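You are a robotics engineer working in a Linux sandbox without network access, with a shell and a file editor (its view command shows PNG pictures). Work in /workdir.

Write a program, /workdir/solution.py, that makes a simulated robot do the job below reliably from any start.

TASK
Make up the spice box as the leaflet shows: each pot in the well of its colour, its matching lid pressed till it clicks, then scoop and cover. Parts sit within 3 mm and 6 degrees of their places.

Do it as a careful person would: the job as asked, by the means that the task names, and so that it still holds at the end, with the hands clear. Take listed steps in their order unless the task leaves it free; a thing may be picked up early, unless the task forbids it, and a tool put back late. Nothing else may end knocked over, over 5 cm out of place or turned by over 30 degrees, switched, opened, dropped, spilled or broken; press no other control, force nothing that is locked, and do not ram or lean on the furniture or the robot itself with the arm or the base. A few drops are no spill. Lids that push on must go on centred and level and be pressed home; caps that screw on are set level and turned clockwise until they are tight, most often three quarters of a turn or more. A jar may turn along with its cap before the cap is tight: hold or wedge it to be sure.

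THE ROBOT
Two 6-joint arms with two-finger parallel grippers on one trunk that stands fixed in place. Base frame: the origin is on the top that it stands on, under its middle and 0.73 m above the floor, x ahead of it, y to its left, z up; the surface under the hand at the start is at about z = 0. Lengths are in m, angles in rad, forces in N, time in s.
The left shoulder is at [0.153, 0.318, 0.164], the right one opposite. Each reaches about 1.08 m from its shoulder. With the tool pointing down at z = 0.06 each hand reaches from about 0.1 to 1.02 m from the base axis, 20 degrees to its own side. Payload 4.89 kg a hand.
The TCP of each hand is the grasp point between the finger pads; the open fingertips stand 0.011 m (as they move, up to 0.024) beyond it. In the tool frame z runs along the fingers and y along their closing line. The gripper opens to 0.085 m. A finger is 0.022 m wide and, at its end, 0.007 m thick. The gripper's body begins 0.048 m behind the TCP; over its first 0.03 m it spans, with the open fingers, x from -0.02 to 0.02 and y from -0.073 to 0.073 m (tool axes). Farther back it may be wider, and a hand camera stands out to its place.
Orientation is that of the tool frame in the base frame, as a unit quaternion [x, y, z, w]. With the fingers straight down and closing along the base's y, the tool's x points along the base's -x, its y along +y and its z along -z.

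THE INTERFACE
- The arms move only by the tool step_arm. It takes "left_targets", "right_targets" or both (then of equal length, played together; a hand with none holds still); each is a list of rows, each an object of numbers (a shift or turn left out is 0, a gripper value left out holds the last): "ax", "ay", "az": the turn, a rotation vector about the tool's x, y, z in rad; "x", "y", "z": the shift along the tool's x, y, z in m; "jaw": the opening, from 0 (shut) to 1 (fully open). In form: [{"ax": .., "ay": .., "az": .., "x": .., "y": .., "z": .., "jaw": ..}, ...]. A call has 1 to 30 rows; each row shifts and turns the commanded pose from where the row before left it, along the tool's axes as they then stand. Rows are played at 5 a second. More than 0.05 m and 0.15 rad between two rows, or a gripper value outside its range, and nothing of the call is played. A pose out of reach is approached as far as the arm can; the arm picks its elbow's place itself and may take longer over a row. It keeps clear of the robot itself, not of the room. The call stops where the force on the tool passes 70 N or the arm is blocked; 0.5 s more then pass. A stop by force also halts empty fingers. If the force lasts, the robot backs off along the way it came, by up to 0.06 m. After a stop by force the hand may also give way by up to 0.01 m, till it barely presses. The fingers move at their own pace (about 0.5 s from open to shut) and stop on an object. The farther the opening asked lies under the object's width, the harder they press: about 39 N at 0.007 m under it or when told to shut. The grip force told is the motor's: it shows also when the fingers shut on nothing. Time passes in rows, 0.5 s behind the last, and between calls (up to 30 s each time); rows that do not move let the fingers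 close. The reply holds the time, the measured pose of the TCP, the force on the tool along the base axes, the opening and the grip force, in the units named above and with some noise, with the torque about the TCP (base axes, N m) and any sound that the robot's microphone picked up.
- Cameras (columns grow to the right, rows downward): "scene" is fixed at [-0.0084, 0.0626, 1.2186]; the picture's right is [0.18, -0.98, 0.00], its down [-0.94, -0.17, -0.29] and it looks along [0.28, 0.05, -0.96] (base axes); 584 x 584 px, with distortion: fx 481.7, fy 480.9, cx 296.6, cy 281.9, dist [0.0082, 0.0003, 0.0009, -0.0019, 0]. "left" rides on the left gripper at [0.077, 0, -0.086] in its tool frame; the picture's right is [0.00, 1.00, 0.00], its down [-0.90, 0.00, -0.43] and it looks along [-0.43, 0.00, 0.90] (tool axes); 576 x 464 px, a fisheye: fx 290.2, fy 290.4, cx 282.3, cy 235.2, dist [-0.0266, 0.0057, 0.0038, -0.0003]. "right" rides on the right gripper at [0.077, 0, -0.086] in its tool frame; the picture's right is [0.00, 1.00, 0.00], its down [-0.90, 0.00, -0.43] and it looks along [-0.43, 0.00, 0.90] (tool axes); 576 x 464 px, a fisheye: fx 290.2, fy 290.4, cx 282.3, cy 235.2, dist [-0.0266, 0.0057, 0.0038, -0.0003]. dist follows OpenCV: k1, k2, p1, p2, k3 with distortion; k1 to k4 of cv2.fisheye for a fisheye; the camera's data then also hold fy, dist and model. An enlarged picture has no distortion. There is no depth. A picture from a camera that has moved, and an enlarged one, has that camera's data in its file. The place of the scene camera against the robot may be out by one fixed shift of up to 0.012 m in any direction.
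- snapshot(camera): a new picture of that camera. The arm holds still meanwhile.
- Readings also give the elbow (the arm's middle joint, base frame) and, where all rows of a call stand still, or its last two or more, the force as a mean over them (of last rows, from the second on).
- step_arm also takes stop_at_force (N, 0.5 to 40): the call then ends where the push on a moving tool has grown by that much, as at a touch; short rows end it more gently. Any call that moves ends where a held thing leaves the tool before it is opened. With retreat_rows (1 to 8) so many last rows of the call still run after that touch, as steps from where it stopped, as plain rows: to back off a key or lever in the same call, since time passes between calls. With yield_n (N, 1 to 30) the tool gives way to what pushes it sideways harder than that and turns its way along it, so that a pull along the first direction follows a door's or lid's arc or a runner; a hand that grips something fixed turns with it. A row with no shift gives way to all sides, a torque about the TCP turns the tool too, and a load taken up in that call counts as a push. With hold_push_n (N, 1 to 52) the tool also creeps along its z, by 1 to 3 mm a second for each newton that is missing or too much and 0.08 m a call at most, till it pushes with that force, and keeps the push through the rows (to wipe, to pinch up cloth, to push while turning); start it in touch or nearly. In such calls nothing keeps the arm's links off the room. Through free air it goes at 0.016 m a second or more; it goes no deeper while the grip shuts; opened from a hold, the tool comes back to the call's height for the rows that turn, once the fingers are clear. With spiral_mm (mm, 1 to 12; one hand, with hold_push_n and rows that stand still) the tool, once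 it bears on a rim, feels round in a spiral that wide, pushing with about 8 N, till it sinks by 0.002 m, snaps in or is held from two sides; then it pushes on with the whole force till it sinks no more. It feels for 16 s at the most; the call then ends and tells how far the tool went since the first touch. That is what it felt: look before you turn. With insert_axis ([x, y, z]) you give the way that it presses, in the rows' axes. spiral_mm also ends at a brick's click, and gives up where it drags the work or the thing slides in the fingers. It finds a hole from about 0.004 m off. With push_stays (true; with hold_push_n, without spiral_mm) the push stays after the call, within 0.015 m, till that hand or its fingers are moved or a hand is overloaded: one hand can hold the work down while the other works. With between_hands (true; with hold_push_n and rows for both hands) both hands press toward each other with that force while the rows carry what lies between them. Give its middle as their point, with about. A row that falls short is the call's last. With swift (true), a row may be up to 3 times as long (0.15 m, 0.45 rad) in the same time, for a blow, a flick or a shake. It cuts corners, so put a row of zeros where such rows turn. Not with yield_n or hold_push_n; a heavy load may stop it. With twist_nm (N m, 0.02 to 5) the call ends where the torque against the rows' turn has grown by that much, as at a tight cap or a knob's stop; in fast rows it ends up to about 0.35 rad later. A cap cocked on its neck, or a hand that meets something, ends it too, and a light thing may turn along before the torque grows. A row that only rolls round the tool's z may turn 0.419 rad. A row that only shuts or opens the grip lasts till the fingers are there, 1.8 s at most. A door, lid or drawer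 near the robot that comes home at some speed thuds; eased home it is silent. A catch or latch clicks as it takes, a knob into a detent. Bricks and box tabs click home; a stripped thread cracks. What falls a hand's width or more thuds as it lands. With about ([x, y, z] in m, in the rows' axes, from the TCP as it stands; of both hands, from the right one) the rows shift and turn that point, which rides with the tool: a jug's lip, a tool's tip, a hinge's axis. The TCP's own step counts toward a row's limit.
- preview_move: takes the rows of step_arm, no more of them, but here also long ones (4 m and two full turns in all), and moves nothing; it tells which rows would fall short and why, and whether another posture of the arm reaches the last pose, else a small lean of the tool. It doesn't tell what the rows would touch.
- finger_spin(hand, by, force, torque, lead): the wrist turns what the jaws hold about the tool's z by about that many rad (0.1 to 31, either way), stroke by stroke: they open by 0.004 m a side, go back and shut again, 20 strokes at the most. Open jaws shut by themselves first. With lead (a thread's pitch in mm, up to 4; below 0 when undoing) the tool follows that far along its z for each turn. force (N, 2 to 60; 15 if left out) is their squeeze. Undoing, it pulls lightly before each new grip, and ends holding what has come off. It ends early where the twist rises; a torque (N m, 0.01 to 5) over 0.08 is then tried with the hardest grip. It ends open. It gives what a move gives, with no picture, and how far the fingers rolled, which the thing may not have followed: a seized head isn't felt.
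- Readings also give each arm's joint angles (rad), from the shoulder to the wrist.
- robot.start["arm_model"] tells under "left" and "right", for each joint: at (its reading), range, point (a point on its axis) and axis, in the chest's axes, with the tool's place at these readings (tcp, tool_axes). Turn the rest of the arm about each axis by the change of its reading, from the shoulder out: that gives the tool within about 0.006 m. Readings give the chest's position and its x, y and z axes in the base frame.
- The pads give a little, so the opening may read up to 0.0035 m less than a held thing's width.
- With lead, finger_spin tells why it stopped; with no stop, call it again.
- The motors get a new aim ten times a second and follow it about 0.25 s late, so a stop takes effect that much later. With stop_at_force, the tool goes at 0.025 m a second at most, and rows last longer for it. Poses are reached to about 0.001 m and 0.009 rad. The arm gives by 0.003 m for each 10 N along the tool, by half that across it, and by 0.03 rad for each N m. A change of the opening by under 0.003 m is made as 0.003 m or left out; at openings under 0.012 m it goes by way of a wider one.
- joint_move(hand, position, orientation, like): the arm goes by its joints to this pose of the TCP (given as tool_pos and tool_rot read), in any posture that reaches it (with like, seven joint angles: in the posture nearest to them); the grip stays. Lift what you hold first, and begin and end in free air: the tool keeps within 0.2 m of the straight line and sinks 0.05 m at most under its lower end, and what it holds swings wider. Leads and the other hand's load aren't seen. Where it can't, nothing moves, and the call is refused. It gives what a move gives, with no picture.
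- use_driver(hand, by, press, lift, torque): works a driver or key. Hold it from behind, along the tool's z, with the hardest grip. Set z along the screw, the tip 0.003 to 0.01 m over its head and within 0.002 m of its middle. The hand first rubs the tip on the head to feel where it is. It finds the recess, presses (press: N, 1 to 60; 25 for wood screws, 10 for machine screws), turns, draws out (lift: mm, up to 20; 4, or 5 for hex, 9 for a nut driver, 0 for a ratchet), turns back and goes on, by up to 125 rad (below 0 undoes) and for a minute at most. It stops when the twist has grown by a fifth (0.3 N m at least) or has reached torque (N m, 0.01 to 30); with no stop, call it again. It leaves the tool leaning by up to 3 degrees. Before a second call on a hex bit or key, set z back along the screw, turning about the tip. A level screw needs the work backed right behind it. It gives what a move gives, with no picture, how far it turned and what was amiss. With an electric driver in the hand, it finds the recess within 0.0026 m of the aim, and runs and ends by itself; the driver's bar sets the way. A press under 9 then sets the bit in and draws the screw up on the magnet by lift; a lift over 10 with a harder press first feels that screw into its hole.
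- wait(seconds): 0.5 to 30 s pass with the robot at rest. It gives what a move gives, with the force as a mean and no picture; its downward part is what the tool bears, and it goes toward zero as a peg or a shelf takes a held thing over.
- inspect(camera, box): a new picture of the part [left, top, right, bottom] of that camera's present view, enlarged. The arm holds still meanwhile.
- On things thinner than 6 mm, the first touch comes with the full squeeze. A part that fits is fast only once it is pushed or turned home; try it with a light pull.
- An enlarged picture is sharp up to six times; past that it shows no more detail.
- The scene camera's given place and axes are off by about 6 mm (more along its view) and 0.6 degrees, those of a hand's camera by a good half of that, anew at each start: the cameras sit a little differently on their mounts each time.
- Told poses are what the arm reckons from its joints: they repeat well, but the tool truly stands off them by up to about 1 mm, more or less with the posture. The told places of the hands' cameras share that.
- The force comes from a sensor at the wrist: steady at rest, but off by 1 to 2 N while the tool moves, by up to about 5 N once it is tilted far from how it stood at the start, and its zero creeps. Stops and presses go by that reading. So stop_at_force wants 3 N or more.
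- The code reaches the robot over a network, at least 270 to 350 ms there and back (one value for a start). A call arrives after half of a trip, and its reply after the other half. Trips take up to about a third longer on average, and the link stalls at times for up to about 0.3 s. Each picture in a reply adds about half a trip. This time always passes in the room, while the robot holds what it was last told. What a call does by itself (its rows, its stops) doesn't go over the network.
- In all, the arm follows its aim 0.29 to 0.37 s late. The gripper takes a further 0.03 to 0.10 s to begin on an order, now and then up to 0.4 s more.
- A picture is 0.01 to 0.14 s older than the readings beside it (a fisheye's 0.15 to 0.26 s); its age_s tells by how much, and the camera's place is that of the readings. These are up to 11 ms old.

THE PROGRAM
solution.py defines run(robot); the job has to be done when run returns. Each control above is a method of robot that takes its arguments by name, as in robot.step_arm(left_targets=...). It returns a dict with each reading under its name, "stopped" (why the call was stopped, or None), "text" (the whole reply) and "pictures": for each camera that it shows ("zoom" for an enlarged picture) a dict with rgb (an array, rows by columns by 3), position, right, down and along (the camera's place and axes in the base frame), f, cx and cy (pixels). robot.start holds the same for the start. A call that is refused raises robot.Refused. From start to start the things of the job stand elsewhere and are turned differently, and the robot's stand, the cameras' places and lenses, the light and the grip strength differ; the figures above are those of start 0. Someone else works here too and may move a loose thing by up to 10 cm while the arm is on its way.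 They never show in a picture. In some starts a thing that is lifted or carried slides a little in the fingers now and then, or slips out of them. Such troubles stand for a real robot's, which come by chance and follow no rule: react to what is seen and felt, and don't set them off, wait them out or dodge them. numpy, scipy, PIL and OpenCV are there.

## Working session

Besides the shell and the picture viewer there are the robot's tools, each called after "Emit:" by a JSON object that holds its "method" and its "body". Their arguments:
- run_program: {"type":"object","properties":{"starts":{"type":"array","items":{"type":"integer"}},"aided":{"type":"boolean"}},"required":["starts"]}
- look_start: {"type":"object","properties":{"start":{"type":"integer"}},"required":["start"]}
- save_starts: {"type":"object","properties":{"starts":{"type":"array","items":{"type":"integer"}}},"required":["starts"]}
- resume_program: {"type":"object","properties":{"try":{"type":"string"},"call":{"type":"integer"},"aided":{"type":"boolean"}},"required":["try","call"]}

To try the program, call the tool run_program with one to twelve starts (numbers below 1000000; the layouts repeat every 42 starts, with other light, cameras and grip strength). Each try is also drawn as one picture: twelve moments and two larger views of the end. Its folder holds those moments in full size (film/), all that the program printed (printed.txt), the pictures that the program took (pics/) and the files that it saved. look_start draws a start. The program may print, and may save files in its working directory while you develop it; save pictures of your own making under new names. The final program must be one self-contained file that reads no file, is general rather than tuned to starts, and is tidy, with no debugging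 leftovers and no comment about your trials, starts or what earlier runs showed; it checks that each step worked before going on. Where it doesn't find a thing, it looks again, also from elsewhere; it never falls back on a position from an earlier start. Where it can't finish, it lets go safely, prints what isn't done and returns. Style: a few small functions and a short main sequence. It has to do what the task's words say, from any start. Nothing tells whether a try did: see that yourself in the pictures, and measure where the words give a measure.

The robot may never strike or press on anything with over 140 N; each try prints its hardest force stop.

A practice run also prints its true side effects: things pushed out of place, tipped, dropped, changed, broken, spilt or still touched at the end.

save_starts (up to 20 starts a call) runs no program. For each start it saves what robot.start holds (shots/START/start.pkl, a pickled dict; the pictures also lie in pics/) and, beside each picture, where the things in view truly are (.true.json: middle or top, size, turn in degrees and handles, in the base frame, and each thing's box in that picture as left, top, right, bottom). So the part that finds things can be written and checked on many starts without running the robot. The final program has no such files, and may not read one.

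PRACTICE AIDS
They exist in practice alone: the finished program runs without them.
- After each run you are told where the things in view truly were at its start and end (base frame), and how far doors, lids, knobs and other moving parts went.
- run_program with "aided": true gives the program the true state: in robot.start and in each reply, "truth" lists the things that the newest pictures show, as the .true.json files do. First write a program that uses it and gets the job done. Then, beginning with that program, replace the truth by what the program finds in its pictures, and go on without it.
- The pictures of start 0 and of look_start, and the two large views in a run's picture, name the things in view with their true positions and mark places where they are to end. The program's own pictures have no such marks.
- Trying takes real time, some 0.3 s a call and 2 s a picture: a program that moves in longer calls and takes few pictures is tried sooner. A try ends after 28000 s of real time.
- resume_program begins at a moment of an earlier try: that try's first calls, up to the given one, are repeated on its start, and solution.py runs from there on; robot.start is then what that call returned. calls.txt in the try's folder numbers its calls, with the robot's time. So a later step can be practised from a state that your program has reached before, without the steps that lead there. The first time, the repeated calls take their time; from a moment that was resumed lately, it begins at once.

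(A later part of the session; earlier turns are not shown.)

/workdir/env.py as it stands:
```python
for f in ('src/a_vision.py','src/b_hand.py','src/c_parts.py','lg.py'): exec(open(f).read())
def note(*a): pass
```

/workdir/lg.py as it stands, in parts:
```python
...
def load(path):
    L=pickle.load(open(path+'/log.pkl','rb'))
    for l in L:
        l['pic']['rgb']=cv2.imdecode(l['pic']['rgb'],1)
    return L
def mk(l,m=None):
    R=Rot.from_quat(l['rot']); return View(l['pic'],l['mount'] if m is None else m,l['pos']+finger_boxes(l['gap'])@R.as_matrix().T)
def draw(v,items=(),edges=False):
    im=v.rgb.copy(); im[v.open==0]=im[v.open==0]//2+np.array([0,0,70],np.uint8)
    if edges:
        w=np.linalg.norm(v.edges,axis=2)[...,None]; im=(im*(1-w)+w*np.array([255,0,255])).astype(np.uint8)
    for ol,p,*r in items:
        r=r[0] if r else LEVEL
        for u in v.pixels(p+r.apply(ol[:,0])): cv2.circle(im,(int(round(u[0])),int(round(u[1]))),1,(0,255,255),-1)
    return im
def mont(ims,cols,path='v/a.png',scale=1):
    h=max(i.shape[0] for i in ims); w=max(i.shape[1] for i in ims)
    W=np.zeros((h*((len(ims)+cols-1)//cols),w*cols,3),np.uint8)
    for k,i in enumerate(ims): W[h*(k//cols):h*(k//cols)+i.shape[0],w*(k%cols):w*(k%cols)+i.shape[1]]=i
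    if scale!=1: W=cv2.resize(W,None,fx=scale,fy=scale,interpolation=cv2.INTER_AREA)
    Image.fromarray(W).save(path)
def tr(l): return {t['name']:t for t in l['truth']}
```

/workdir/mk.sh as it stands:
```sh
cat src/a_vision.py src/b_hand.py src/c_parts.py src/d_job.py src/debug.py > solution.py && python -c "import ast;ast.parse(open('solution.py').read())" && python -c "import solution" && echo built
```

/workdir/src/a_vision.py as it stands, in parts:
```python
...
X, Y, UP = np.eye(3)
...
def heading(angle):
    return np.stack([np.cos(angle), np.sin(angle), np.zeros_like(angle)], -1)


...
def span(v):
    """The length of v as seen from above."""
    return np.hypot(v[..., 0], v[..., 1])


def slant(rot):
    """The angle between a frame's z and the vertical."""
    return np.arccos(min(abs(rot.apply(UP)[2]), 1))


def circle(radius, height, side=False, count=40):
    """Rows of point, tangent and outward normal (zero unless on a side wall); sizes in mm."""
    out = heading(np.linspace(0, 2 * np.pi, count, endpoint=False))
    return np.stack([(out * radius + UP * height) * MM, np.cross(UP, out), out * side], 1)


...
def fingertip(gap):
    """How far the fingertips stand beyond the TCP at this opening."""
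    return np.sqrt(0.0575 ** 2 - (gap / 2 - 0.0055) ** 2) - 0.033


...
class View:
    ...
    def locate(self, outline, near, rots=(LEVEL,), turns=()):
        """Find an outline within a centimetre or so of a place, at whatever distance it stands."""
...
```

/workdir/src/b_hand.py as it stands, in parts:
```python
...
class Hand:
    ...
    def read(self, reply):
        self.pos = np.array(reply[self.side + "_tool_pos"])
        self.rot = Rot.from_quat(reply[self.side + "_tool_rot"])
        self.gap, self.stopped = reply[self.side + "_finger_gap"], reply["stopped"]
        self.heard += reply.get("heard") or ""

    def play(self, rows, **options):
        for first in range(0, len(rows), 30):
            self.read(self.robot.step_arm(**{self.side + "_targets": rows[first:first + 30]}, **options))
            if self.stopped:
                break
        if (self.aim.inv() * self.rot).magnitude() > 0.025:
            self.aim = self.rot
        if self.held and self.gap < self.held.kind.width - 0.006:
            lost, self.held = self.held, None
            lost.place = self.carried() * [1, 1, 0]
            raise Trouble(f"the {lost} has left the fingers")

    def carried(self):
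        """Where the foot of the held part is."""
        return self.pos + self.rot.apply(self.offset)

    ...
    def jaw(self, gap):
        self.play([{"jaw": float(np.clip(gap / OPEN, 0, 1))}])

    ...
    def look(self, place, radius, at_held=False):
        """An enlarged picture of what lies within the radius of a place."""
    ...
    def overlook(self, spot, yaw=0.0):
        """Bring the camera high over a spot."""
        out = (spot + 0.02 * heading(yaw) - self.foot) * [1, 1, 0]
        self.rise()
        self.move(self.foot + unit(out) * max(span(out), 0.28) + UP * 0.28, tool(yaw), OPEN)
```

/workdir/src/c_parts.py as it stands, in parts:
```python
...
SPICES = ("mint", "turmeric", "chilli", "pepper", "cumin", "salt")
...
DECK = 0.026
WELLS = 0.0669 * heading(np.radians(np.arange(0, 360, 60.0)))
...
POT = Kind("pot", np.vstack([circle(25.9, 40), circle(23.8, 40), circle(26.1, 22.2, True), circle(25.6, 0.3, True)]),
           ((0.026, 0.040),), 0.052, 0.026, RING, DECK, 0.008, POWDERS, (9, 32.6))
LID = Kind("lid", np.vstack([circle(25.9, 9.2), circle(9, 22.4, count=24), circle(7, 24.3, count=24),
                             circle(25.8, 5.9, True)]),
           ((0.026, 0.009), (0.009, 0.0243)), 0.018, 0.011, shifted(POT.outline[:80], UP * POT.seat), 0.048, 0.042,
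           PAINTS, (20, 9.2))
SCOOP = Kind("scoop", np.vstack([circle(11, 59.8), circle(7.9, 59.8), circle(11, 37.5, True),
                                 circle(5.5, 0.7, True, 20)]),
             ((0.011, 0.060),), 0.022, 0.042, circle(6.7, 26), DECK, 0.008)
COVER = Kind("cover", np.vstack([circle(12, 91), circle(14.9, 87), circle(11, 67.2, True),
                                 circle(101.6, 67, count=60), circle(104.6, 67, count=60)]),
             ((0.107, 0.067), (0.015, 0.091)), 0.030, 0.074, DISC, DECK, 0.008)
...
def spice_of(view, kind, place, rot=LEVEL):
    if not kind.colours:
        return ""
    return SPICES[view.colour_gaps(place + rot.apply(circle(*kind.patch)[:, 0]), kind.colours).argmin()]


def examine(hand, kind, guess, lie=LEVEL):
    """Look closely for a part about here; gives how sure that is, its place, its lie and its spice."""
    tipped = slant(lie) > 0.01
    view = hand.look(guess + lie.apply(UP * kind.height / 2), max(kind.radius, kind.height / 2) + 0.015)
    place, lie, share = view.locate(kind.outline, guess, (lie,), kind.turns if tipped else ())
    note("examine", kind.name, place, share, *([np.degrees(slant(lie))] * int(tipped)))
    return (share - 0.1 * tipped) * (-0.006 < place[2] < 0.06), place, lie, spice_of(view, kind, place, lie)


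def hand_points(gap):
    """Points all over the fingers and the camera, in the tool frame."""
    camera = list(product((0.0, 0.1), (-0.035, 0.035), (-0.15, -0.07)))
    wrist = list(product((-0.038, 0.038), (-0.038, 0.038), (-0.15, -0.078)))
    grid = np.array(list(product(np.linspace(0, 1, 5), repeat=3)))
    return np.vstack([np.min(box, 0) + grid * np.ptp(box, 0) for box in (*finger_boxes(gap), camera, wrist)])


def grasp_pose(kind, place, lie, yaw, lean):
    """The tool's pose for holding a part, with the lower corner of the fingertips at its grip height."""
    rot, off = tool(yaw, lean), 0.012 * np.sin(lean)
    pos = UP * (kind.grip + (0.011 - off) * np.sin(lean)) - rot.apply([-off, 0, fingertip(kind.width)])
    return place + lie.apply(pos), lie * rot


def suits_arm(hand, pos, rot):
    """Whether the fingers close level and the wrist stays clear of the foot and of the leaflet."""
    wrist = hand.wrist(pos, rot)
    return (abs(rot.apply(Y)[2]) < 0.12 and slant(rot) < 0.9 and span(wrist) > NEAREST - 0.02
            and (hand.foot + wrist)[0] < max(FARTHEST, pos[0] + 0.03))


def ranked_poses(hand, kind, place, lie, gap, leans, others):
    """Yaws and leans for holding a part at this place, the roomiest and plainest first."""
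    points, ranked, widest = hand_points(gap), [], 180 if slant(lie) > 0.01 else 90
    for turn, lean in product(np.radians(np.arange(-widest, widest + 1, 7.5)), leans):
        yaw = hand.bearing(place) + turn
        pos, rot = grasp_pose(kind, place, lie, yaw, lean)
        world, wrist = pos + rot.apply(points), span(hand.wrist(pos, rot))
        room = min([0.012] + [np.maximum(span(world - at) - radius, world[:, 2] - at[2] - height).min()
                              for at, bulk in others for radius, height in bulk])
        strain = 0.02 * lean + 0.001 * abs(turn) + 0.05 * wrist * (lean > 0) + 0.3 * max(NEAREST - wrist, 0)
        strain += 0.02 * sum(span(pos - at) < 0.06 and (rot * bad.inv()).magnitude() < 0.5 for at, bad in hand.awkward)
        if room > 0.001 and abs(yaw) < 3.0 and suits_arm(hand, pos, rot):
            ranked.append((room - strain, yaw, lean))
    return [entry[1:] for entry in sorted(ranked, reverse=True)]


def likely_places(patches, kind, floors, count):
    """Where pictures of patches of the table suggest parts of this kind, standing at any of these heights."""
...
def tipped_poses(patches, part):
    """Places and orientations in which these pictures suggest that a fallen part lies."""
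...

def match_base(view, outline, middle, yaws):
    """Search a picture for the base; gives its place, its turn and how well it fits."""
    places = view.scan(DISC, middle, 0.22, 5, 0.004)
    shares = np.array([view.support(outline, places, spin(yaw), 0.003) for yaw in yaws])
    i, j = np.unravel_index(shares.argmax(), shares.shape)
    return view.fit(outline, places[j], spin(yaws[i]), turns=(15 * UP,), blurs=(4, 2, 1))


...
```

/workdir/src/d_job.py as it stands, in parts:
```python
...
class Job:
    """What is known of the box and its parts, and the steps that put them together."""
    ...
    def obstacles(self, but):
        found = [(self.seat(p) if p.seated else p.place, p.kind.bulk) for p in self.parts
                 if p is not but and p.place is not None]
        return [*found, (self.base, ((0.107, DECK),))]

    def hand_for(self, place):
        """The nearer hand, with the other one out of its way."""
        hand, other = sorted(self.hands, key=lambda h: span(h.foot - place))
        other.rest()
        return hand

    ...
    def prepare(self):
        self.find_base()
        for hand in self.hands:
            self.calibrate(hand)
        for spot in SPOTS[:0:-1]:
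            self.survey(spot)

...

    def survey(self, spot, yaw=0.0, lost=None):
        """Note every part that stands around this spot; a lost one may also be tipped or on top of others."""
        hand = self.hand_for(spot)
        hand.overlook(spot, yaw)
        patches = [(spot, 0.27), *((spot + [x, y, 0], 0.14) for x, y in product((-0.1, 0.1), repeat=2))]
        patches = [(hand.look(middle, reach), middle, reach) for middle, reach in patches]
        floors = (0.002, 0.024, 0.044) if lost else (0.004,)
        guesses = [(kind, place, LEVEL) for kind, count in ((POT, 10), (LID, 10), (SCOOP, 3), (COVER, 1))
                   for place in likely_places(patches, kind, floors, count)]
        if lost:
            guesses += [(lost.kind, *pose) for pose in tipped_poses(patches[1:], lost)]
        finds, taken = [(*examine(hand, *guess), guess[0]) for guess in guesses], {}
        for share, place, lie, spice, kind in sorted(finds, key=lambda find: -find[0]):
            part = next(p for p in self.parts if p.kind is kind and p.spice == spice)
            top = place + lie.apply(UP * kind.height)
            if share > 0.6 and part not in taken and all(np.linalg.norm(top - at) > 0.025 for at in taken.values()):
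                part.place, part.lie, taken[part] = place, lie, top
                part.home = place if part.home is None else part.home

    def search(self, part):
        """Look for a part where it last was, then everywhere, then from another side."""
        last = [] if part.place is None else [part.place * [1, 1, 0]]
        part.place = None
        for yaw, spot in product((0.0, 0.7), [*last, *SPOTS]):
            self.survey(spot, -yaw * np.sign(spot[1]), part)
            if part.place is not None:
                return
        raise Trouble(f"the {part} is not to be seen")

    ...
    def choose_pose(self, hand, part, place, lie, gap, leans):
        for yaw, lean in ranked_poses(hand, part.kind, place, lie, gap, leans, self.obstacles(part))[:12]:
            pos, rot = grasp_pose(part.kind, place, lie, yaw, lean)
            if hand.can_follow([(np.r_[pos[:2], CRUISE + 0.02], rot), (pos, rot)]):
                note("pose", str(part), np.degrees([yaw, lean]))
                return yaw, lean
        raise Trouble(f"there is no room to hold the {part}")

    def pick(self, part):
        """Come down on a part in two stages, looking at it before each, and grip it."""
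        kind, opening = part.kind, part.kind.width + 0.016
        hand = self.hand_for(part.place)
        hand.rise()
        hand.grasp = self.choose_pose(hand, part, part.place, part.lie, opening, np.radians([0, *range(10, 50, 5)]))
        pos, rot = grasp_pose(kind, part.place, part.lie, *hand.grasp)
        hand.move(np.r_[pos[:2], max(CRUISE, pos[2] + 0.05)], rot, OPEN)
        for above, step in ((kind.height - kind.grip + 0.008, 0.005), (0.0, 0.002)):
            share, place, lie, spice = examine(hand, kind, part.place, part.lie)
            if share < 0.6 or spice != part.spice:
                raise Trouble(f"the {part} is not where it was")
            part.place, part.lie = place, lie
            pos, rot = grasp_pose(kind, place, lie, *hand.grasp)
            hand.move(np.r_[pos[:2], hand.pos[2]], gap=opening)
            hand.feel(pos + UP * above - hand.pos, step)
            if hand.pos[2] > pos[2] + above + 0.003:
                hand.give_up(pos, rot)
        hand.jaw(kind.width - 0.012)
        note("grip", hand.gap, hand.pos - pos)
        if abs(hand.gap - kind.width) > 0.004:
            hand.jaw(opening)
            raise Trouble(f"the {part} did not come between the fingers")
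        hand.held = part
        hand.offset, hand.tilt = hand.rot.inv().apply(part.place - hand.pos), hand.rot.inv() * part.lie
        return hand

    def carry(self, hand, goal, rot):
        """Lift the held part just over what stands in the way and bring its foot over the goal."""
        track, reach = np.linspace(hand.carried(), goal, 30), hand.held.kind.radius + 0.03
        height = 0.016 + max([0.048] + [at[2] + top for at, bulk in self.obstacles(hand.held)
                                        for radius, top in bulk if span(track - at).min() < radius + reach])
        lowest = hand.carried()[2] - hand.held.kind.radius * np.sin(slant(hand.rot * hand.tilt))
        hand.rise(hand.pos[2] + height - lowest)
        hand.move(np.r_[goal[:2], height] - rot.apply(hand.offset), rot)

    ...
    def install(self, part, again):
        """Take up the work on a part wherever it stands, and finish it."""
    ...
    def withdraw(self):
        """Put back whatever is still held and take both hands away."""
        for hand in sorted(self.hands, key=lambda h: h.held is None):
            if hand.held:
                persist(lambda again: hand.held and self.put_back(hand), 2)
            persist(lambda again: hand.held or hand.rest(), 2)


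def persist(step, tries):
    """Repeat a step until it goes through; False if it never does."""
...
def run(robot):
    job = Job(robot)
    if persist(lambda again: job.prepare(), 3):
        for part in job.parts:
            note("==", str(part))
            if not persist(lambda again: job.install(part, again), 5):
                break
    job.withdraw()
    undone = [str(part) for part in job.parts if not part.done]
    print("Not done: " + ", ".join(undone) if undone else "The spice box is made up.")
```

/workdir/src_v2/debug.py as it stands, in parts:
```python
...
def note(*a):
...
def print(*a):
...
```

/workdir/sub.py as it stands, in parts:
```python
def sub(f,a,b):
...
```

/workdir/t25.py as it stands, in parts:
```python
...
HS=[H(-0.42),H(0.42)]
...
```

```bash
cd /workdir && tail -32 runs/023_start47/notes.txt; tail -12 runs/023_start45/calls.txt | cut -c1-250; tail -6 runs/023_start45/notes.txt
```

```text
 204 p133  355.3 INJECT turmeric pot [0.4 -0.1 0.1]
 205 p133  356.6 PRINT the turmeric pot has left the fingers
 214 p139  368.5 examine pot [0.3616 -0.0927 0.0266] 1.041
 215 p140  368.5 examine pot [0.3973 -0.0265 0.0078] 0.801
 216 p141  368.5 examine pot [0.2827 -0.0931 -0.0035] 0.659
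 217 p142  368.5 examine pot [0.3115 0.1223 0.0038] 0.775
 218 p143  368.5 examine pot [0.2831 -0.0287 -0.0020] 0.375
 219 p144  368.5 examine pot [0.3392 0.0033 -0.0020] 0.448
 220 p145  368.5 examine pot [0.5225 -0.0048 0.0591] 0.528
 221 p146  368.5 examine pot [0.5412 -0.1786 0.0410] 0.462
 222 p147  368.5 examine pot [0.5242 -0.0047 0.0567] 0.553
 223 p148  368.5 examine pot [0.3387 -0.1258 -0.0024] 0.438
 224 p149  368.5 examine lid [0.2128 -0.2391 0.0032] 0.809
 225 p150  368.5 examine lid [0.2255 0.1213 0.0032] 0.856
 226 p151  368.5 examine lid [0.2084 -0.3265 0.0024] 0.689
 227 p152  368.5 examine lid [0.3614 -0.0928 0.0576] 0.544
 228 p153  368.5 examine lid [0.3969 -0.0266 0.0395] 0.516
 229 p154  368.5 examine lid [0.3392 0.0036 0.0283] 0.467
 230 p155  368.5 examine lid [0.2830 -0.0284 0.0282] 0.564
 231 p156  368.5 examine lid [0.2827 -0.0932 0.0271] 0.486
 232 p157  368.5 examine lid [0.5714 -0.1638 0.0056] 0.409
 233 p158  368.5 examine lid [0.5552 -0.2019 0.0251] 0.396
 234 p159  368.5 examine scoop [0.5271 -0.1600 0.0475] 0.535
 235 p160  368.5 examine scoop [0.5222 -0.1881 0.0278] 0.532
 236 p161  368.5 examine scoop [0.5219 -0.1519 0.0308] 0.475
 237 p162  368.5 examine cover [0.3700 -0.3336 0.0040] 0.759
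 238 p163  368.5 examine pot [0.3646 -0.0924 0.0247] 1.013 4.288
 239 p164  368.5 examine pot [0.3642 -0.0920 0.0248] 0.990 3.686
 240 p165  368.5 examine pot [0.3665 -0.0937 0.0248] 0.975 7.224
 241 p166  368.5 examine pot [0.3654 -0.0903 0.0249] 0.979 6.487
 242 p167  368.5 examine pot [0.3706 -0.0914 0.0251] 0.975 13.363
 242 p167  368.5 PRINT there is no room to hold the pepper pot
207 385.3 s inspect
208 387.6 s step_arm
209 389.9 s step_arm
210 390.3 s inspect
211 392.3 s step_arm
212 395.5 s step_arm
213 396.9 s step_arm
214 397.3 s preview_move
215 398.7 s step_arm
216 399.4 s step_arm
217 401.2 s step_arm
218 405.3 s step_arm
 210 p140  389.9 examine pot [0.4181 -0.0804 0.0476] 0.948
 213 p140  396.9 grip 0.052 [-0.0003 0.0003 -0.0001]
 214 p140  396.9 pose turmeric pot [52.7 0.0]
 215 p140  398.7 PRINT the turmeric pot has left the fingers
 216 p140  399.4 PRINT stopped stopped in row 1 (right hand): the held thing left the tool; the commanded pose is now the measured one
 216 p140  399.4 PRINT the right hand did not get through
```

```bash
cd /workdir && cat > t26.py <<'E'
import pickle,glob,sys,re,numpy as np
true={};false=[]
for run in sorted(sum((glob.glob(p) for p in sys.argv[1:]),[])):
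    try: L=pickle.load(open(run+'/log.pkl','rb'))
    except Exception: continue
    for line in open(run+'/notes.txt'):
        m=re.match(r'\s*(\d+) p(\d+)\s+\S+ examine (\w+) \[(.*)\] (\S+)( \S+)?',line)
        if not m or m[6]: continue
        l=L[int(m[2])]; p=np.array(m[4].split(),float); s=float(m[5])
        if not -0.006<p[2]<0.06: continue
        T=[t for t in l['truth'] if t['name'].endswith(m[3]) and np.linalg.norm(np.array(t['centre'][:2])-p[:2])<0.012 and abs(t['foot_top_z'][0]-p[2])<0.008]
        if T: true.setdefault((m[3],l['name'],'far' if l['pos'][2]>0.25 else 'near'),[]).append(s)
        elif s>0.55:
            n=min(l['truth'],key=lambda t:np.linalg.norm(np.array(t['centre'][:2])-p[:2])+0.05*('tray' in t['name'])) if l['truth'] else None
            false.append((s,run[5:],m[1],m[3],p.round(3).tolist(),n and (n['name'],n['centre'],n['tilt'])))
for k,v in sorted(true.items()): print(k,len(v),np.percentile(v,[0,1,5,50]).round(2))
print(len(false))
for f in sorted(false,key=lambda f:-f[0])[:40]: print(*f)
E
python t26.py 'runs/021*' 'runs/023*'
```

```text
('cover', 'examine', 'far') 33 [0.68 0.69 0.7  0.77]
('cover', 'examine', 'near') 32 [0.75 0.75 0.76 0.82]
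('lid', 'examine', 'far') 233 [0.62 0.65 0.73 0.85]
('lid', 'examine', 'near') 192 [0.76 0.81 0.86 0.97]
('pot', 'examine', 'far') 280 [0.32 0.42 0.72 0.88]
('pot', 'examine', 'near') 294 [0.79 0.84 0.89 1.  ]
('scoop', 'examine', 'far') 32 [0.31 0.44 0.75 0.81]
('scoop', 'examine', 'near') 30 [0.78 0.79 0.82 0.85]
174
0.738 023_start44 193 scoop [0.535, -0.141, 0.043] ('turmeric pot', [0.42, -0.11, 0.039], 49)
0.734 023_start46 195 scoop [0.515, -0.139, 0.043] ('turmeric pot', [0.42, -0.122, 0.046], 0)
0.694 021_start54 176 pot [0.288, -0.027, -0.001] ('chilli pot', [0.341, 0.011, 0.04], 58)
0.692 021_start54 147 pot [0.294, -0.094, -0.001] ('spice box base', [0.348, -0.057, 0.013], 0)
0.69 021_start54 418 pot [0.288, -0.027, -0.001] ('chilli pot', [0.341, 0.011, 0.04], 58)
0.683 021_start54 302 pot [0.288, -0.027, -0.001] ('chilli pot', [0.341, 0.011, 0.04], 58)
0.681 021_start54 239 pot [0.288, -0.027, -0.001] ('chilli pot', [0.341, 0.011, 0.04], 58)
0.675 021_start54 492 lid [0.409, -0.085, 0.039] ('turmeric pot', [0.409, -0.085, 0.028], 0)
0.672 021_start54 428 lid [0.41, -0.085, 0.039] ('turmeric pot', [0.409, -0.085, 0.028], 0)
0.672 021_start54 429 lid [0.41, -0.085, 0.039] ('turmeric pot', [0.409, -0.085, 0.028], 0)
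0.67 023_start44 339 lid [0.42, -0.107, 0.039] ('turmeric pot', [0.42, -0.108, 0.028], 0)
0.668 023_start44 342 lid [0.42, -0.107, 0.038] ('turmeric pot', [0.42, -0.108, 0.028], 0)
0.666 021_start54 248 lid [0.409, -0.085, 0.039] ('turmeric pot', [0.409, -0.085, 0.028], 0)
0.666 021_start54 490 lid [0.409, -0.085, 0.039] ('turmeric pot', [0.409, -0.085, 0.028], 0)
0.66 021_start54 314 lid [0.409, -0.085, 0.039] ('turmeric pot', [0.409, -0.085, 0.028], 0)
0.659 023_start47 216 pot [0.283, -0.093, -0.004] ('spice box base', [0.34, -0.06, 0.013], 0)
0.657 021_start54 481 pot [0.288, -0.027, -0.0] ('chilli pot', [0.341, 0.011, 0.04], 58)
0.655 021_start55 251 lid [0.314, 0.09, 0.035] ('salt pot', [0.314, 0.089, 0.024], 0)
0.65 021_start53 68 lid [0.405, 0.24, 0.035] ('chilli pot', [0.405, 0.24, 0.024], 0)
0.647 021_start54 187 lid [0.41, -0.085, 0.039] ('turmeric pot', [0.409, -0.085, 0.028], 0)
0.647 021_start54 312 lid [0.409, -0.085, 0.039] ('turmeric pot', [0.409, -0.085, 0.028], 0)
0.644 021_start54 250 lid [0.409, -0.085, 0.039] ('turmeric pot', [0.409, -0.085, 0.028], 0)
0.643 021_start59 66 lid [0.302, 0.222, 0.035] ('cumin pot', [0.303, 0.22, 0.024], 0)
0.64 021_start86 74 lid [0.394, 0.251, 0.035] ('chilli pot', [0.395, 0.25, 0.024], 0)
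0.64 023_start43 330 lid [0.387, 0.306, 0.035] ('pepper pot', [0.387, 0.306, 0.024], 0)
0.638 021_start54 397 lid [0.409, -0.085, 0.039] ('turmeric pot', [0.409, -0.085, 0.028], 0)
0.634 021_start84 68 lid [0.39, 0.236, 0.035] ('chilli pot', [0.391, 0.235, 0.024], 0)
0.633 021_start54 185 lid [0.41, -0.085, 0.039] ('turmeric pot', [0.409, -0.085, 0.028], 0)
0.628 021_start53 69 lid [0.32, 0.242, 0.036] ('cumin pot', [0.32, 0.242, 0.024], 0)
0.627 021_start61 75 lid [0.302, 0.205, 0.035] ('cumin pot', [0.302, 0.204, 0.024], 0)
0.624 021_start54 160 lid [0.409, -0.085, 0.04] ('turmeric pot', [0.409, -0.085, 0.028], 0)
0.617 021_start54 398 lid [0.297, 0.14, 0.034] ('salt pot', [0.296, 0.139, 0.024], 0)
0.616 021_start86 75 lid [0.31, 0.26, 0.036] ('cumin pot', [0.31, 0.258, 0.024], 0)
0.615 021_start55 208 lid [0.314, 0.09, 0.035] ('salt pot', [0.314, 0.089, 0.024], 0)
0.614 021_start54 157 lid [0.409, -0.085, 0.04] ('turmeric pot', [0.409, -0.085, 0.028], 0)
0.614 023_start44 269 scoop [0.532, -0.141, 0.039] ('turmeric pot', [0.42, -0.108, 0.028], 0)
0.613 021_start54 344 lid [0.301, 0.226, 0.035] ('cumin pot', [0.3, 0.226, 0.024], 0)
0.613 023_start46 74 lid [0.401, 0.233, 0.035] ('chilli pot', [0.401, 0.232, 0.024], 0)
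0.611 023_start42 349 lid [0.406, -0.016, 0.039] ('mint pot', [0.406, -0.016, 0.028], 0)
0.608 023_start42 70 lid [0.3, 0.318, 0.035] ('turmeric pot', [0.301, 0.317, 0.024], 0)
```

```bash
cd /workdir && python - <<'E'
from sub import sub
C='src/c_parts.py'; D='src/d_job.py'; B='src/b_hand.py'; A='src/a_vision.py'
sub(C,"    return (share - 0.1 * tipped) * (-0.006 < place[2] < 0.06), place, lie, spice_of(view, kind, place, lie)","    return share - 0.1 * tipped, place, lie, spice_of(view, kind, place, lie)")
s=open(D).read()
a=s.index('    def survey('); b=s.index('    def search(')
s=s[:a]+'''    def height_near(self, track, part, margin=0.0):
        """The top of the highest thing that a part would pass over along this track."""
        return max([0.0] + [at[2] + top for at, bulk in self.obstacles(part) for radius, top in bulk
                            if span(track - at).min() < radius + part.kind.radius + margin])

    def could_rest(self, part, place, lie):
        """Whether a part at this place would be neither inside the base nor in the air."""
        lowest = 0.003 if span(place - self.base) < 0.1 else -0.006
        return lowest < place[2] < self.height_near(place, part) + 0.012 + part.kind.radius * np.sin(slant(lie))

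    def survey(self, spot, yaw=0.0, lost=None):
        """Note where the loose parts around this spot stand."""
        hand = self.hand_for(spot)
        hand.overlook(spot, yaw)
        taken = {}
        for share, place, lie, spice, kind in find_parts(hand, spot, lost):
            part = next(p for p in self.parts if p.kind is kind and p.spice == spice)
            top = place + lie.apply(UP * kind.height)
            if (share > 0.6 and part not in taken and self.could_rest(part, place, lie)
                    and all(np.linalg.norm(top - other) > 0.025 for other in taken.values())):
                taken[part] = top
                if part is lost or (place[2] < 0.012 and not part.seated):
                    part.place, part.lie = place, lie
                    part.home = place if part.home is None else part.home

'''+s[b:]
open(D,'w').write(s)
sub(D,'''        track, reach = np.linspace(hand.carried(), goal, 30), hand.held.kind.radius + 0.03
        height = 0.016 + max([0.048] + [at[2] + top for at, bulk in self.obstacles(hand.held)
                                        for radius, top in bulk if span(track - at).min() < radius + reach])
''','''        height = 0.016 + max(0.048, self.height_near(np.linspace(hand.carried(), goal, 30), hand.held, RADIUS_MARGIN))
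''')
sub(C,'''def match_base(''','''def find_parts(hand, spot, lost):
    """All that looks like a part around a spot, the surest first; a lost one may be raised or tipped."""
    patches = [(spot, 0.27), *((spot + [x, y, 0], 0.14) for x, y in product((-0.1, 0.1), repeat=2))]
    patches = [(hand.look(middle, reach), middle, reach) for middle, reach in patches]
    guesses = [(lost.kind, *pose) for pose in tipped_poses(patches[1:], lost)] if lost else []
    for kind, count in ((POT, 10), (LID, 10), (SCOOP, 3), (COVER, 1)):
        floors = (0.002, 0.024, 0.044) if lost and kind is lost.kind else (0.004,)
        guesses += [(kind, place) for place in likely_places(patches, kind, floors, count)]
    return sorted(((*examine(hand, *guess), guess[0]) for guess in guesses), key=lambda find: -find[0])


def match_base(''')
sub(D,"kind, opening = part.kind, part.kind.width + 0.016","kind, opening = part.kind, part.kind.width + (0.009 if slant(part.lie) > 0.01 else 0.016)")
sub(B,'''            lost.place = self.carried() * [1, 1, 0]
''','''            lost.place = self.carried() * [1, 1, 0]
            self.jaw(lost.kind.width + 0.010)
''')
E
git diff --no-index --stat src_v2 src | cat; grep -n "reach" src_v2/d_job.py | head; grep -h "examine pot .* .* [0-9.]* [0-9.]*$" runs/023_start4[246]/notes.txt | awk 'NF==11 && $NF>25' | head -40
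```

```text
83:        patches = [(hand.look(middle, reach), middle, reach) for middle, reach in patches]
141:        track, reach = np.linspace(hand.carried(), goal, 30), hand.held.kind.radius + 0.03
143:                                        for radius, top in bulk if span(track - at).min() < radius + reach])bash: git: command not found
```

```bash
cd /workdir && sed -i 's/hand.held, RADIUS_MARGIN))/hand.held, 0.03))/' src/d_job.py && sh mk.sh && grep -h "examine pot" runs/023_start4[246]/notes.txt | awk 'NF==10 && $NF>25' | head -40
cat > t27.py <<'E'
exec(open('t25.py').read().split("if __name__")[0])
# tipped pots in a well with both neighbours seated
base=np.array([0.36,-0.07,0]); res={}
for tilt in (25,45,58,75):
  for m in (0.016,0.009):
    ok=[]
    for w in range(6):
      for way in np.radians(np.arange(7,360,30)):
        lie=Rot.from_rotvec(heading(way)*np.radians(tilt)); c=base+WELLS[w]+UP*(0.036 if tilt<30 else 0.039 if tilt<70 else 0.042)
        others=[(base+WELLS[(w+d)%6]+UP*0.008,POT.bulk) for d in (1,-1)]+[(base,((0.107,DECK),))]
        ok.append(len(ranked_poses(HS[0],POT,c-lie.apply(UP*0.02),lie,0.052+m,np.radians([0,*range(10,50,5)]),others))>0)
    print(tilt,m,np.mean(ok).round(2),flush=True)
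E
python t27.py
```

```text
built
 169 p124  243.9 examine pot [0.4174 -0.0215 0.0257] 0.881 48.473
 170 p125  243.9 examine pot [0.4174 -0.0215 0.0257] 0.869 48.464
 171 p126  243.9 examine pot [0.4174 -0.0215 0.0255] 0.873 48.389
 172 p127  243.9 examine pot [0.4170 -0.0212 0.0258] 0.632 45.812
 173 p128  243.9 examine pot [0.4169 -0.0212 0.0254] 0.612 45.711
 177 p129  310.2 examine pot [0.4178 -0.0219 0.0253] 0.932 48.327
 180 p130  316.0 examine pot [0.4178 -0.0218 0.0259] 0.909 48.505
 324 p208  532.9 examine pot [0.3453 -0.1256 0.0254] 0.919 45.221
 325 p209  532.9 examine pot [0.3453 -0.1256 0.0255] 0.893 45.228
 326 p210  532.9 examine pot [0.3454 -0.1256 0.0252] 0.911 45.210
 327 p211  532.9 examine pot [0.3453 -0.1256 0.0255] 0.901 45.234
 328 p212  532.9 examine pot [0.3452 -0.1256 0.0256] 0.893 45.277
 359 p242  589.2 examine pot [0.3995 -0.0897 0.0413] 0.652 73.285
 360 p243  589.2 examine pot [0.3486 -0.1251 0.0153] 0.637 42.119
 361 p244  589.2 examine pot [0.3486 -0.1248 0.0153] 0.627 41.942
 362 p245  589.2 examine pot [0.3453 -0.1256 0.0253] 0.894 45.235
 363 p246  589.2 examine pot [0.3455 -0.1256 0.0248] 0.902 45.125
 196 p131  312.0 examine pot [0.4164 -0.0940 0.0276] 0.906 49.161
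 197 p132  312.0 examine pot [0.4166 -0.0940 0.0274] 0.930 49.144
 198 p133  312.0 examine pot [0.4165 -0.0940 0.0274] 0.936 49.107
 199 p134  312.0 examine pot [0.4164 -0.0940 0.0275] 0.928 49.143
 200 p135  312.0 examine pot [0.4164 -0.0942 0.0267] 0.941 49.083
 203 p136  377.2 examine pot [0.4168 -0.0940 0.0261] 0.867 49.288
 206 p137  383.3 examine pot [0.4168 -0.0943 0.0257] 0.913 49.223
 352 p217  585.3 examine pot [0.5156 -0.1595 0.0757] 0.878 39.700
 353 p218  585.3 examine pot [0.3029 -0.1221 0.0381] 0.873 75.048
 354 p219  585.3 examine pot [0.3028 -0.1222 0.0368] 0.875 74.943
 356 p221  585.3 examine pot [0.3045 -0.1197 0.0269] 0.536 74.594
 359 p222  643.9 examine pot [0.3040 -0.1221 0.0369] 0.850 74.893
 362 p223  649.8 examine pot [0.3038 -0.1219 0.0364] 0.900 74.337
25 0.016 0.96
25 0.009 0.93
45 0.016 0.75
45 0.009 0.74
58 0.016 0.49
58 0.009 0.62
75 0.016 0.43
75 0.009 0.46
```

```bash
cd /workdir && cat > t27.py <<'E'
exec(open('t25.py').read().split("if __name__")[0])
base=np.array([0.36,-0.07,0]); h=HS[0]
for tilt in (45,58):
  for m in (0.009,):
    for w in (0,):
      for way in np.radians(np.arange(7,360,30)):
        lie=Rot.from_rotvec(heading(way+np.pi/2)*np.radians(tilt)); c=base+WELLS[w]+UP*0.039
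        others=[(base+WELLS[(w+d)%6]+UP*0.008,POT.bulk) for d in (1,-1)]+[(base,((0.107,DECK),))]
        out=[]
        for yaw,lean in [(way,0),(way+np.pi,0),(way+np.pi,.4),(way+np.pi,.78)]:
            pos,rot=grasp_pose(POT,c-lie.apply(UP*0.02),lie,yaw,lean); world=pos+rot.apply(hand_points(0.052+m))
            out.append(('%5.1f'%(1e3*min(np.maximum(span(world-at)-r,world[:,2]-at[2]-hh).min() for at,b in others for r,hh in b)),bool(suits_arm(h,pos,rot))))
        print(tilt,round(np.degrees(way)),out,len(ranked_poses(h,POT,c-lie.apply(UP*0.02),lie,0.052+m,np.radians([0,*range(10,50,5)]),others)))
E
python t27.py
```

```text
45 7 [('  7.0', False), ('  7.0', False), ('  9.2', False), (' 10.8', True)] 0
45 37 [(' -0.1', False), (' -0.1', False), ('  2.0', False), ('  1.9', True)] 2
45 67 [(' -4.1', False), (' -4.1', False), (' -2.2', True), (' -1.7', True)] 0
45 97 [('  5.5', True), ('  5.5', True), ('  8.0', True), (' 10.3', True)] 28
45 127 [('  7.0', True), ('  7.0', True), ('  9.2', True), (' 10.8', True)] 20
45 157 [(' -0.1', True), (' -0.1', True), ('  2.0', True), ('  1.9', True)] 9
45 187 [(' -4.1', True), (' -4.1', True), (' -2.5', True), (' -1.7', True)] 0
45 217 [('  3.5', True), ('  3.5', True), ('  3.2', True), ('  3.9', True)] 28
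45 247 [('  7.2', True), ('  7.2', True), (' 14.7', True), (' 14.9', True)] 30
45 277 [('  0.7', True), ('  0.7', True), ('  2.2', True), ('  2.0', True)] 16
45 307 [(' -4.1', False), (' -4.1', False), (' -2.5', False), (' -1.7', True)] 1
45 337 [('  3.5', False), ('  3.5', False), ('  3.2', False), ('  3.9', True)] 8
58 7 [('  7.5', False), ('  7.5', False), ('  9.8', False), (' 11.0', False)] 0
58 37 [(' -2.1', False), (' -2.1', False), ('  1.0', False), ('  1.9', False)] 0
58 67 [(' -9.4', False), (' -9.4', False), (' -4.4', False), (' -5.7', True)] 0
58 97 [(' -3.7', False), (' -3.7', False), ('  2.5', True), ('  5.1', True)] 15
58 127 [('  1.7', False), ('-10.5', False), ('  9.8', True), (' 11.0', True)] 15
58 157 [(' -3.7', False), ('-20.6', False), (' -3.0', True), ('  1.0', True)] 2
58 187 [(' -9.8', False), ('-20.6', False), (' -4.4', True), (' -5.7', True)] 0
58 217 [(' -3.7', False), ('-20.6', False), ('  2.5', True), ('  4.5', True)] 15
58 247 [('  1.7', False), ('  0.7', False), ('  9.8', True), (' 14.4', True)] 24
58 277 [(' -3.7', False), (' -3.7', False), (' -3.0', True), ('  1.0', True)] 6
58 307 [(' -9.8', False), (' -9.8', False), (' -3.0', False), (' -2.9', True)] 0
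58 337 [('  4.3', False), ('  4.3', False), ('  3.9', False), ('  4.5', False)] 0
```

```bash
cd /workdir && python - <<'E'
from sub import sub
C='src/c_parts.py'; D='src/d_job.py'; B='src/b_hand.py'; A='src/a_vision.py'
sub(C,'''    pos = UP * (kind.grip + (0.011 - off) * np.sin(lean)) - rot.apply([-off, 0, fingertip(kind.width)])''',
'''    pos = UP * (kind.grip + (0.011 - abs(off)) * abs(np.sin(lean))) - rot.apply([-off, 0, fingertip(kind.width)])''')
sub(C,"strain = 0.02 * lean + 0.001 * abs(turn) + 0.05 * wrist * (lean > 0) +","strain = 0.02 * abs(lean) + 0.001 * abs(turn) + 0.05 * wrist * (lean != 0) +")
sub(D,"kind, opening = part.kind, part.kind.width + (0.009 if slant(part.lie) > 0.01 else 0.016)","kind, opening = part.kind, part.kind.width + 0.016")
sub(D,'''        hand.grasp = self.choose_pose(hand, part, part.place, part.lie, opening, np.radians([0, *range(10, 50, 5)]))
''','''        leans = np.radians([0, *range(10, 50, 5), *([-10, -20, -30] if is_tipped(part.lie) else [])])
        hand.grasp = self.choose_pose(hand, part, part.place, part.lie, opening, leans)
''')
sub(A,'''def circle(radius''','''def is_tipped(rot):
    return slant(rot) > 0.01


def circle(radius''')
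sub(C,"    tipped = slant(lie) > 0.01\n","    tipped = is_tipped(lie)\n")
sub(C,"180 if slant(lie) > 0.01 else 90","180 if is_tipped(lie) else 90")
sub(D,"job.install(part, again), 5)","job.install(part, again), 6)")
E
cat > t27.py <<'E'
exec(open('t25.py').read().split("if __name__")[0])
base=np.array([0.36,-0.07,0]); res={}
for tilt in (25,45,58,75):
  for nb in ((1,-1),(1,)):
    ok=[]
    for w in range(6):
      for way in np.radians(np.arange(7+w*5,360,30)):
        lie=Rot.from_rotvec(heading(way)*np.radians(tilt)); c=base+WELLS[w]+UP*(0.036 if tilt<30 else 0.039 if tilt<70 else 0.042)
        others=[(base+WELLS[(w+d)%6]+UP*0.008,POT.bulk) for d in nb]+[(base,((0.107,DECK),))]
        ok.append(len(ranked_poses(min(HS,key=lambda h:span(h.foot-c)),POT,c-lie.apply(UP*0.02),lie,0.068,np.radians([0,*range(10,50,5),-10,-20,-30]),others))>0)
    print(tilt,nb,np.mean(ok).round(2),flush=True)
E
python t27.py
cat > src/x_neg.py <<'E'

_cp = Job.choose_pose
def _cp2(self, hand, part, place, lie, gap, leans):
    return _cp(self, hand, part, place, lie, gap, leans if len(leans) == 1 else np.radians([-30 + 10 * (SPICES.index(part.spice) % 3)]))
Job.choose_pose = _cp2
def run(robot):
    job = Job(robot)
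    if persist(lambda again: job.prepare(), 3):
        for part in job.parts[:6]:
            note("==", str(part))
            if not persist(lambda again: job.install(part, again), 2):
                break
    job.withdraw()
E
cat src/a_vision.py src/b_hand.py src/c_parts.py src/d_job.py src/x_neg.py src/debug.py > solution.py && python -c "import solution"
```

```text
25 (1, -1) 0.96
25 (1,) 1.0
45 (1, -1) 0.82
45 (1,) 0.96
58 (1, -1) 0.49
58 (1,) 0.66
75 (1, -1) 0.39
75 (1,) 0.51
```

Emit:
{"method": "run_program", "body": {"starts": [43,46], "aided": true}}

```text
start 43: the program ran to its end; ended at 379 s after 212 calls; force stops 0; side effects: none; picture: runs/024_start43/film.png
truly, at the start (base frame, m): spice box base middle [0.364, -0.046, 0.013], turned -89.0 degrees; chilli pot middle [0.39, 0.223, 0.024], turned -89.0 degrees; turmeric pot middle [0.304, 0.309, 0.024], turned -89.0 degrees; mint pot middle [0.39, 0.136, 0.024], turned -89.0 degrees; salt pot middle [0.305, 0.135, 0.024], turned -89.0 degrees; cumin pot middle [0.305, 0.222, 0.024], turned -89.0 degrees; pepper pot middle [0.389, 0.31, 0.024], turned -89.0 degrees; spice scoop middle [0.465, 0.224, 0.034], turned -89.0 degrees; spice box cover middle [0.382, -0.338, 0.05], turned -88.0 degrees; chilli lid middle [0.219, 0.221, 0.016], turned -89.0 degrees; turmeric lid middle [0.223, -0.431, 0.016], turned -88.0 degrees; mint lid middle [0.217, -0.257, 0.016], turned -88.0 degrees; salt lid middle [0.218, 0.308, 0.016], turned -89.0 degrees; cumin lid middle [0.219, 0.134, 0.016], turned -89.0 degrees; pepper lid middle [0.22, -0.344, 0.016], turned -88.0 degrees; spice box leaflet middle [0.632, -0.041, 0.133], turned -89.0 degrees
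truly, at the end (base frame, m): spice box base middle [0.364, -0.046, 0.013], turned -89.0 degrees; chilli pot middle [0.364, -0.113, 0.028], turned -67.0 degrees; turmeric pot middle [0.422, -0.08, 0.028], turned 159.0 degrees; mint pot middle [0.422, -0.013, 0.028], turned -99.0 degrees; salt pot middle [0.362, 0.021, 0.028], turned -48.0 degrees; cumin pot middle [0.306, -0.014, 0.028], turned -58.0 degrees; pepper pot middle [0.306, -0.081, 0.028], turned -90.0 degrees; spice scoop middle [0.465, 0.224, 0.034], turned -89.0 degrees; spice box cover middle [0.382, -0.338, 0.05], turned -88.0 degrees; chilli lid middle [0.219, 0.221, 0.016], turned -89.0 degrees; turmeric lid middle [0.223, -0.431, 0.016], turned -88.0 degrees; mint lid middle [0.217, -0.257, 0.016], turned -88.0 degrees; salt lid middle [0.218, 0.308, 0.016], turned -89.0 degrees; cumin lid middle [0.219, 0.134, 0.016], turned -89.0 degrees; pepper lid middle [0.22, -0.344, 0.016], turned -88.0 degrees; spice cover tray middle [0.341, -0.34, 0.006], turned -88.0 degrees
calls 212 pictures 92 time 378.5

start 46: the program ran to its end; ended at 424 s after 232 calls; force stops 0; side effects: none; picture: runs/024_start46/film.png
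truly, at the start (base frame, m): spice box base middle [0.343, -0.08, 0.013], turned -90.0 degrees; chilli pot middle [0.401, 0.232, 0.024], turned -93.0 degrees; turmeric pot middle [0.321, 0.324, 0.024], turned -93.0 degrees; mint pot middle [0.397, 0.146, 0.024], turned -93.0 degrees; salt pot middle [0.312, 0.15, 0.024], turned -93.0 degrees; cumin pot middle [0.316, 0.237, 0.024], turned -93.0 degrees; pepper pot middle [0.406, 0.319, 0.024], turned -93.0 degrees; spice scoop middle [0.476, 0.228, 0.034], turned -93.0 degrees; spice box cover middle [0.374, -0.37, 0.05], turned -93.0 degrees; chilli lid middle [0.23, 0.242, 0.016], turned -93.0 degrees; turmeric lid middle [0.209, -0.449, 0.016], turned -93.0 degrees; mint lid middle [0.217, -0.275, 0.016], turned -93.0 degrees; salt lid middle [0.235, 0.329, 0.016], turned -93.0 degrees; cumin lid middle [0.226, 0.155, 0.016], turned -93.0 degrees; pepper lid middle [0.213, -0.362, 0.016], turned -93.0 degrees; spice box leaflet middle [0.625, -0.06, 0.133], turned -90.0 degrees
truly, at the end (base frame, m): spice box base middle [0.343, -0.08, 0.013], turned -90.0 degrees; chilli pot middle [0.343, -0.146, 0.028], turned -173.0 degrees; turmeric pot middle [0.401, -0.115, 0.028], turned 155.0 degrees; mint pot middle [0.402, -0.047, 0.028], turned -101.0 degrees; salt pot middle [0.343, -0.013, 0.028], turned -50.0 degrees; cumin pot middle [0.285, -0.047, 0.028], turned -70.0 degrees; pepper pot middle [0.285, -0.114, 0.028], turned 179.0 degrees; spice scoop middle [0.476, 0.228, 0.034], turned -93.0 degrees; spice box cover middle [0.374, -0.37, 0.05], turned -93.0 degrees; chilli lid middle [0.23, 0.242, 0.016], turned -93.0 degrees; turmeric lid middle [0.209, -0.449, 0.016], turned -93.0 degrees; mint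 lid middle [0.217, -0.275, 0.016], turned -93.0 degrees; salt lid middle [0.235, 0.329, 0.016], turned -93.0 degrees; cumin lid middle [0.226, 0.155, 0.016], turned -93.0 degrees; pepper lid middle [0.213, -0.362, 0.016], turned -93.0 degrees; spice cover tray middle [0.334, -0.368, 0.006], turned -93.0 degrees
[123] the turmeric pot did not go in
calls 232 pictures 98 time 423.4
```

```bash
cd /workdir && grep -A22 "== turmeric pot" runs/024_start46/notes.txt; grep -h "held\|seated" runs/024_start43/notes.txt; grep -A16 "== cover" runs/021_start59/notes.txt
```

```text
 101 p64   171.3 == turmeric pot
 102 p64   171.3 pose turmeric pot [54.7 -20.0]
 104 p65   178.3 examine pot [0.3219 0.3239 0.0041] 0.982
 107 p66   184.1 examine pot [0.3217 0.3242 0.0038] 0.984
 110 p66   191.0 grip 0.052 [0.0001 -0.0006 -0.0001]
 111 p66   191.0 pose turmeric pot [-57.4 -20.0]
 114 p67   200.0 track_base [-0.0008 -0.0003 0.0000] 0.764
 115 p68   200.0 mouth [0.4 0.2 0.0] 0.794
 116 p69   200.0 held [-0.8 1.0 0.4] [0.6 -0.4] 0.864
 123 p69   215.0 seated True [-0.0 -0.5 14.7] 
 123 p69   215.0 PRINT the turmeric pot did not go in
 124 p69   215.0 pose turmeric pot [-57.5 -20.0]
 127 p70   218.8 track_base [0.0001 0.0000 0.0000] 0.770
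 128 p71   218.8 mouth [0.4 0.2 0.0] 0.873
 129 p72   218.8 held [-0.0 -0.1 -0.3] [0.5 -0.3] 0.846
 136 p72   235.9 seated True [0.5 -0.3 0.2] 
 139 p73   239.1 examine pot [0.4012 -0.1143 0.0083] 0.863
 139 p73   239.1 == chilli pot
 140 p73   239.1 pose chilli pot [-36.1 -10.0]
 142 p74   244.3 examine pot [0.4017 0.2326 0.0038] 1.012
 145 p75   250.4 examine pot [0.4019 0.2326 0.0038] 1.021
 148 p75   257.5 grip 0.052 [-0.0009 0.0005 0.0005]
 149 p75   257.5 pose chilli pot [-116.0 -10.0]
  88 p60   143.8 held [-0.9 -0.3 0.3] [-0.2 -0.2] 0.788
  95 p60   160.5 seated True [0.4 -0.6 -0.2] 
 113 p66   191.3 held [0.8 -0.2 0.2] [-0.0 -0.4] 0.886
 117 p66   204.2 seated True [-0.5 -0.5 -0.1] 
 135 p72   232.1 held [-0.3 -0.5 -0.3] [0.0 -0.1] 0.857
 140 p72   246.3 seated True [-0.6 -0.4 -1.0] 
 158 p78   275.9 held [0.0 0.7 -0.5] [0.1 -0.1] 0.801
 165 p78   292.6 seated True [-0.2 -0.5 -0.7] 
 183 p84   319.7 held [-0.2 0.5 0.3] [0.3 -0.5] 0.830
 186 p84   332.0 seated True [0.2 0.2 0.0] 
 204 p90   357.0 held [-0.2 -0.0 0.4] [0.2 -0.1] 0.864
 207 p90   368.6 seated True [-1.1 0.4 -0.2] 
 463 p145  924.5 == cover
 466 p145  932.0 pose cover [15.8 0.0]
 468 p146  934.9 examine cover [0.3549 -0.3363 0.0046] 0.799
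 471 p147  939.6 examine cover [0.3548 -0.3363 0.0045] 0.843
 474 p147  947.0 grip 0.029 [-0.0004 -0.0005 0.0004]
 475 p147  947.0 pose cover [49.0 0.0]
 478 p148  954.2 track_base [-0.0010 -0.0017 0.0000] 0.415
 479 p149  954.2 mouth [-0.2 -0.1 0.0] 0.431
 480 p150  954.2 held [5.7 10.9 0.2] [-6.2 -9.2] 0.375
 484 p150  971.1 PRINT the cover sat badly in the fingers
 491 p156  973.3 examine pot [0.3707 -0.1368 0.0369] 0.451
 492 p157  973.3 examine pot [0.4362 -0.0901 0.0107] 0.365
 493 p158  973.3 examine pot [0.3196 -0.1023 0.0375] 0.406
 494 p159  973.3 examine pot [0.4360 -0.0905 0.0113] 0.425
 495 p160  973.3 examine pot [0.5612 -0.1381 -0.0232] 0.357
 496 p161  973.3 examine lid [0.3770 -0.1196 0.0419] 0.817
 497 p162  973.3 examine lid [0.3215 -0.0817 0.0420] 0.843
```

```bash
cd /workdir && python - <<'E'
exec(open('env.py').read())
L=load('runs/021_start59'); ims=[]
for i,l in enumerate(L):
    if l['name']=='measure_held' and 'cover' in l['held']:
        t=tr(l)['spice box cover']; print(i,t['centre'],t['tilt'],l['pos'],l['gap'])
        v=mk(l); ims.append(draw(v,[],True))
        place=l['place']-UP*COVER.height*0.6; R=Rot.from_quat(l['rot'])
        rots=[R*Rot.from_rotvec(Y*t)*R.inv() for t in (0, -0.1, 0.1, -0.2, 0.2, -0.3, 0.3)]
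        p,r,s=v.locate(COVER.outline,place,rots,COVER.turns); print((p-place)*1e3,np.degrees(slant(r)),s, p+r.apply(UP*0.0455))
        ims.append(draw(v,[(COVER.outline,p,r)]))
mont(ims,2)
E
```

```text
150 [0.377, -0.047, 0.123] 8 [ 0.3803 -0.0513  0.1807] 0.0288
[-1.97855126 10.6844882  -8.3706891 ] 6.744239133445334 0.4406119596888554 [ 0.38033396 -0.04465365  0.11945065]
172 [0.379, -0.052, 0.128] 0 [ 0.3782 -0.0521  0.1803] 0.0293
[-0.77405432  0.24152459  0.21475445] 0.21550529838714225 0.8185442139414502 [ 0.37863561 -0.05176585  0.12776233]
```

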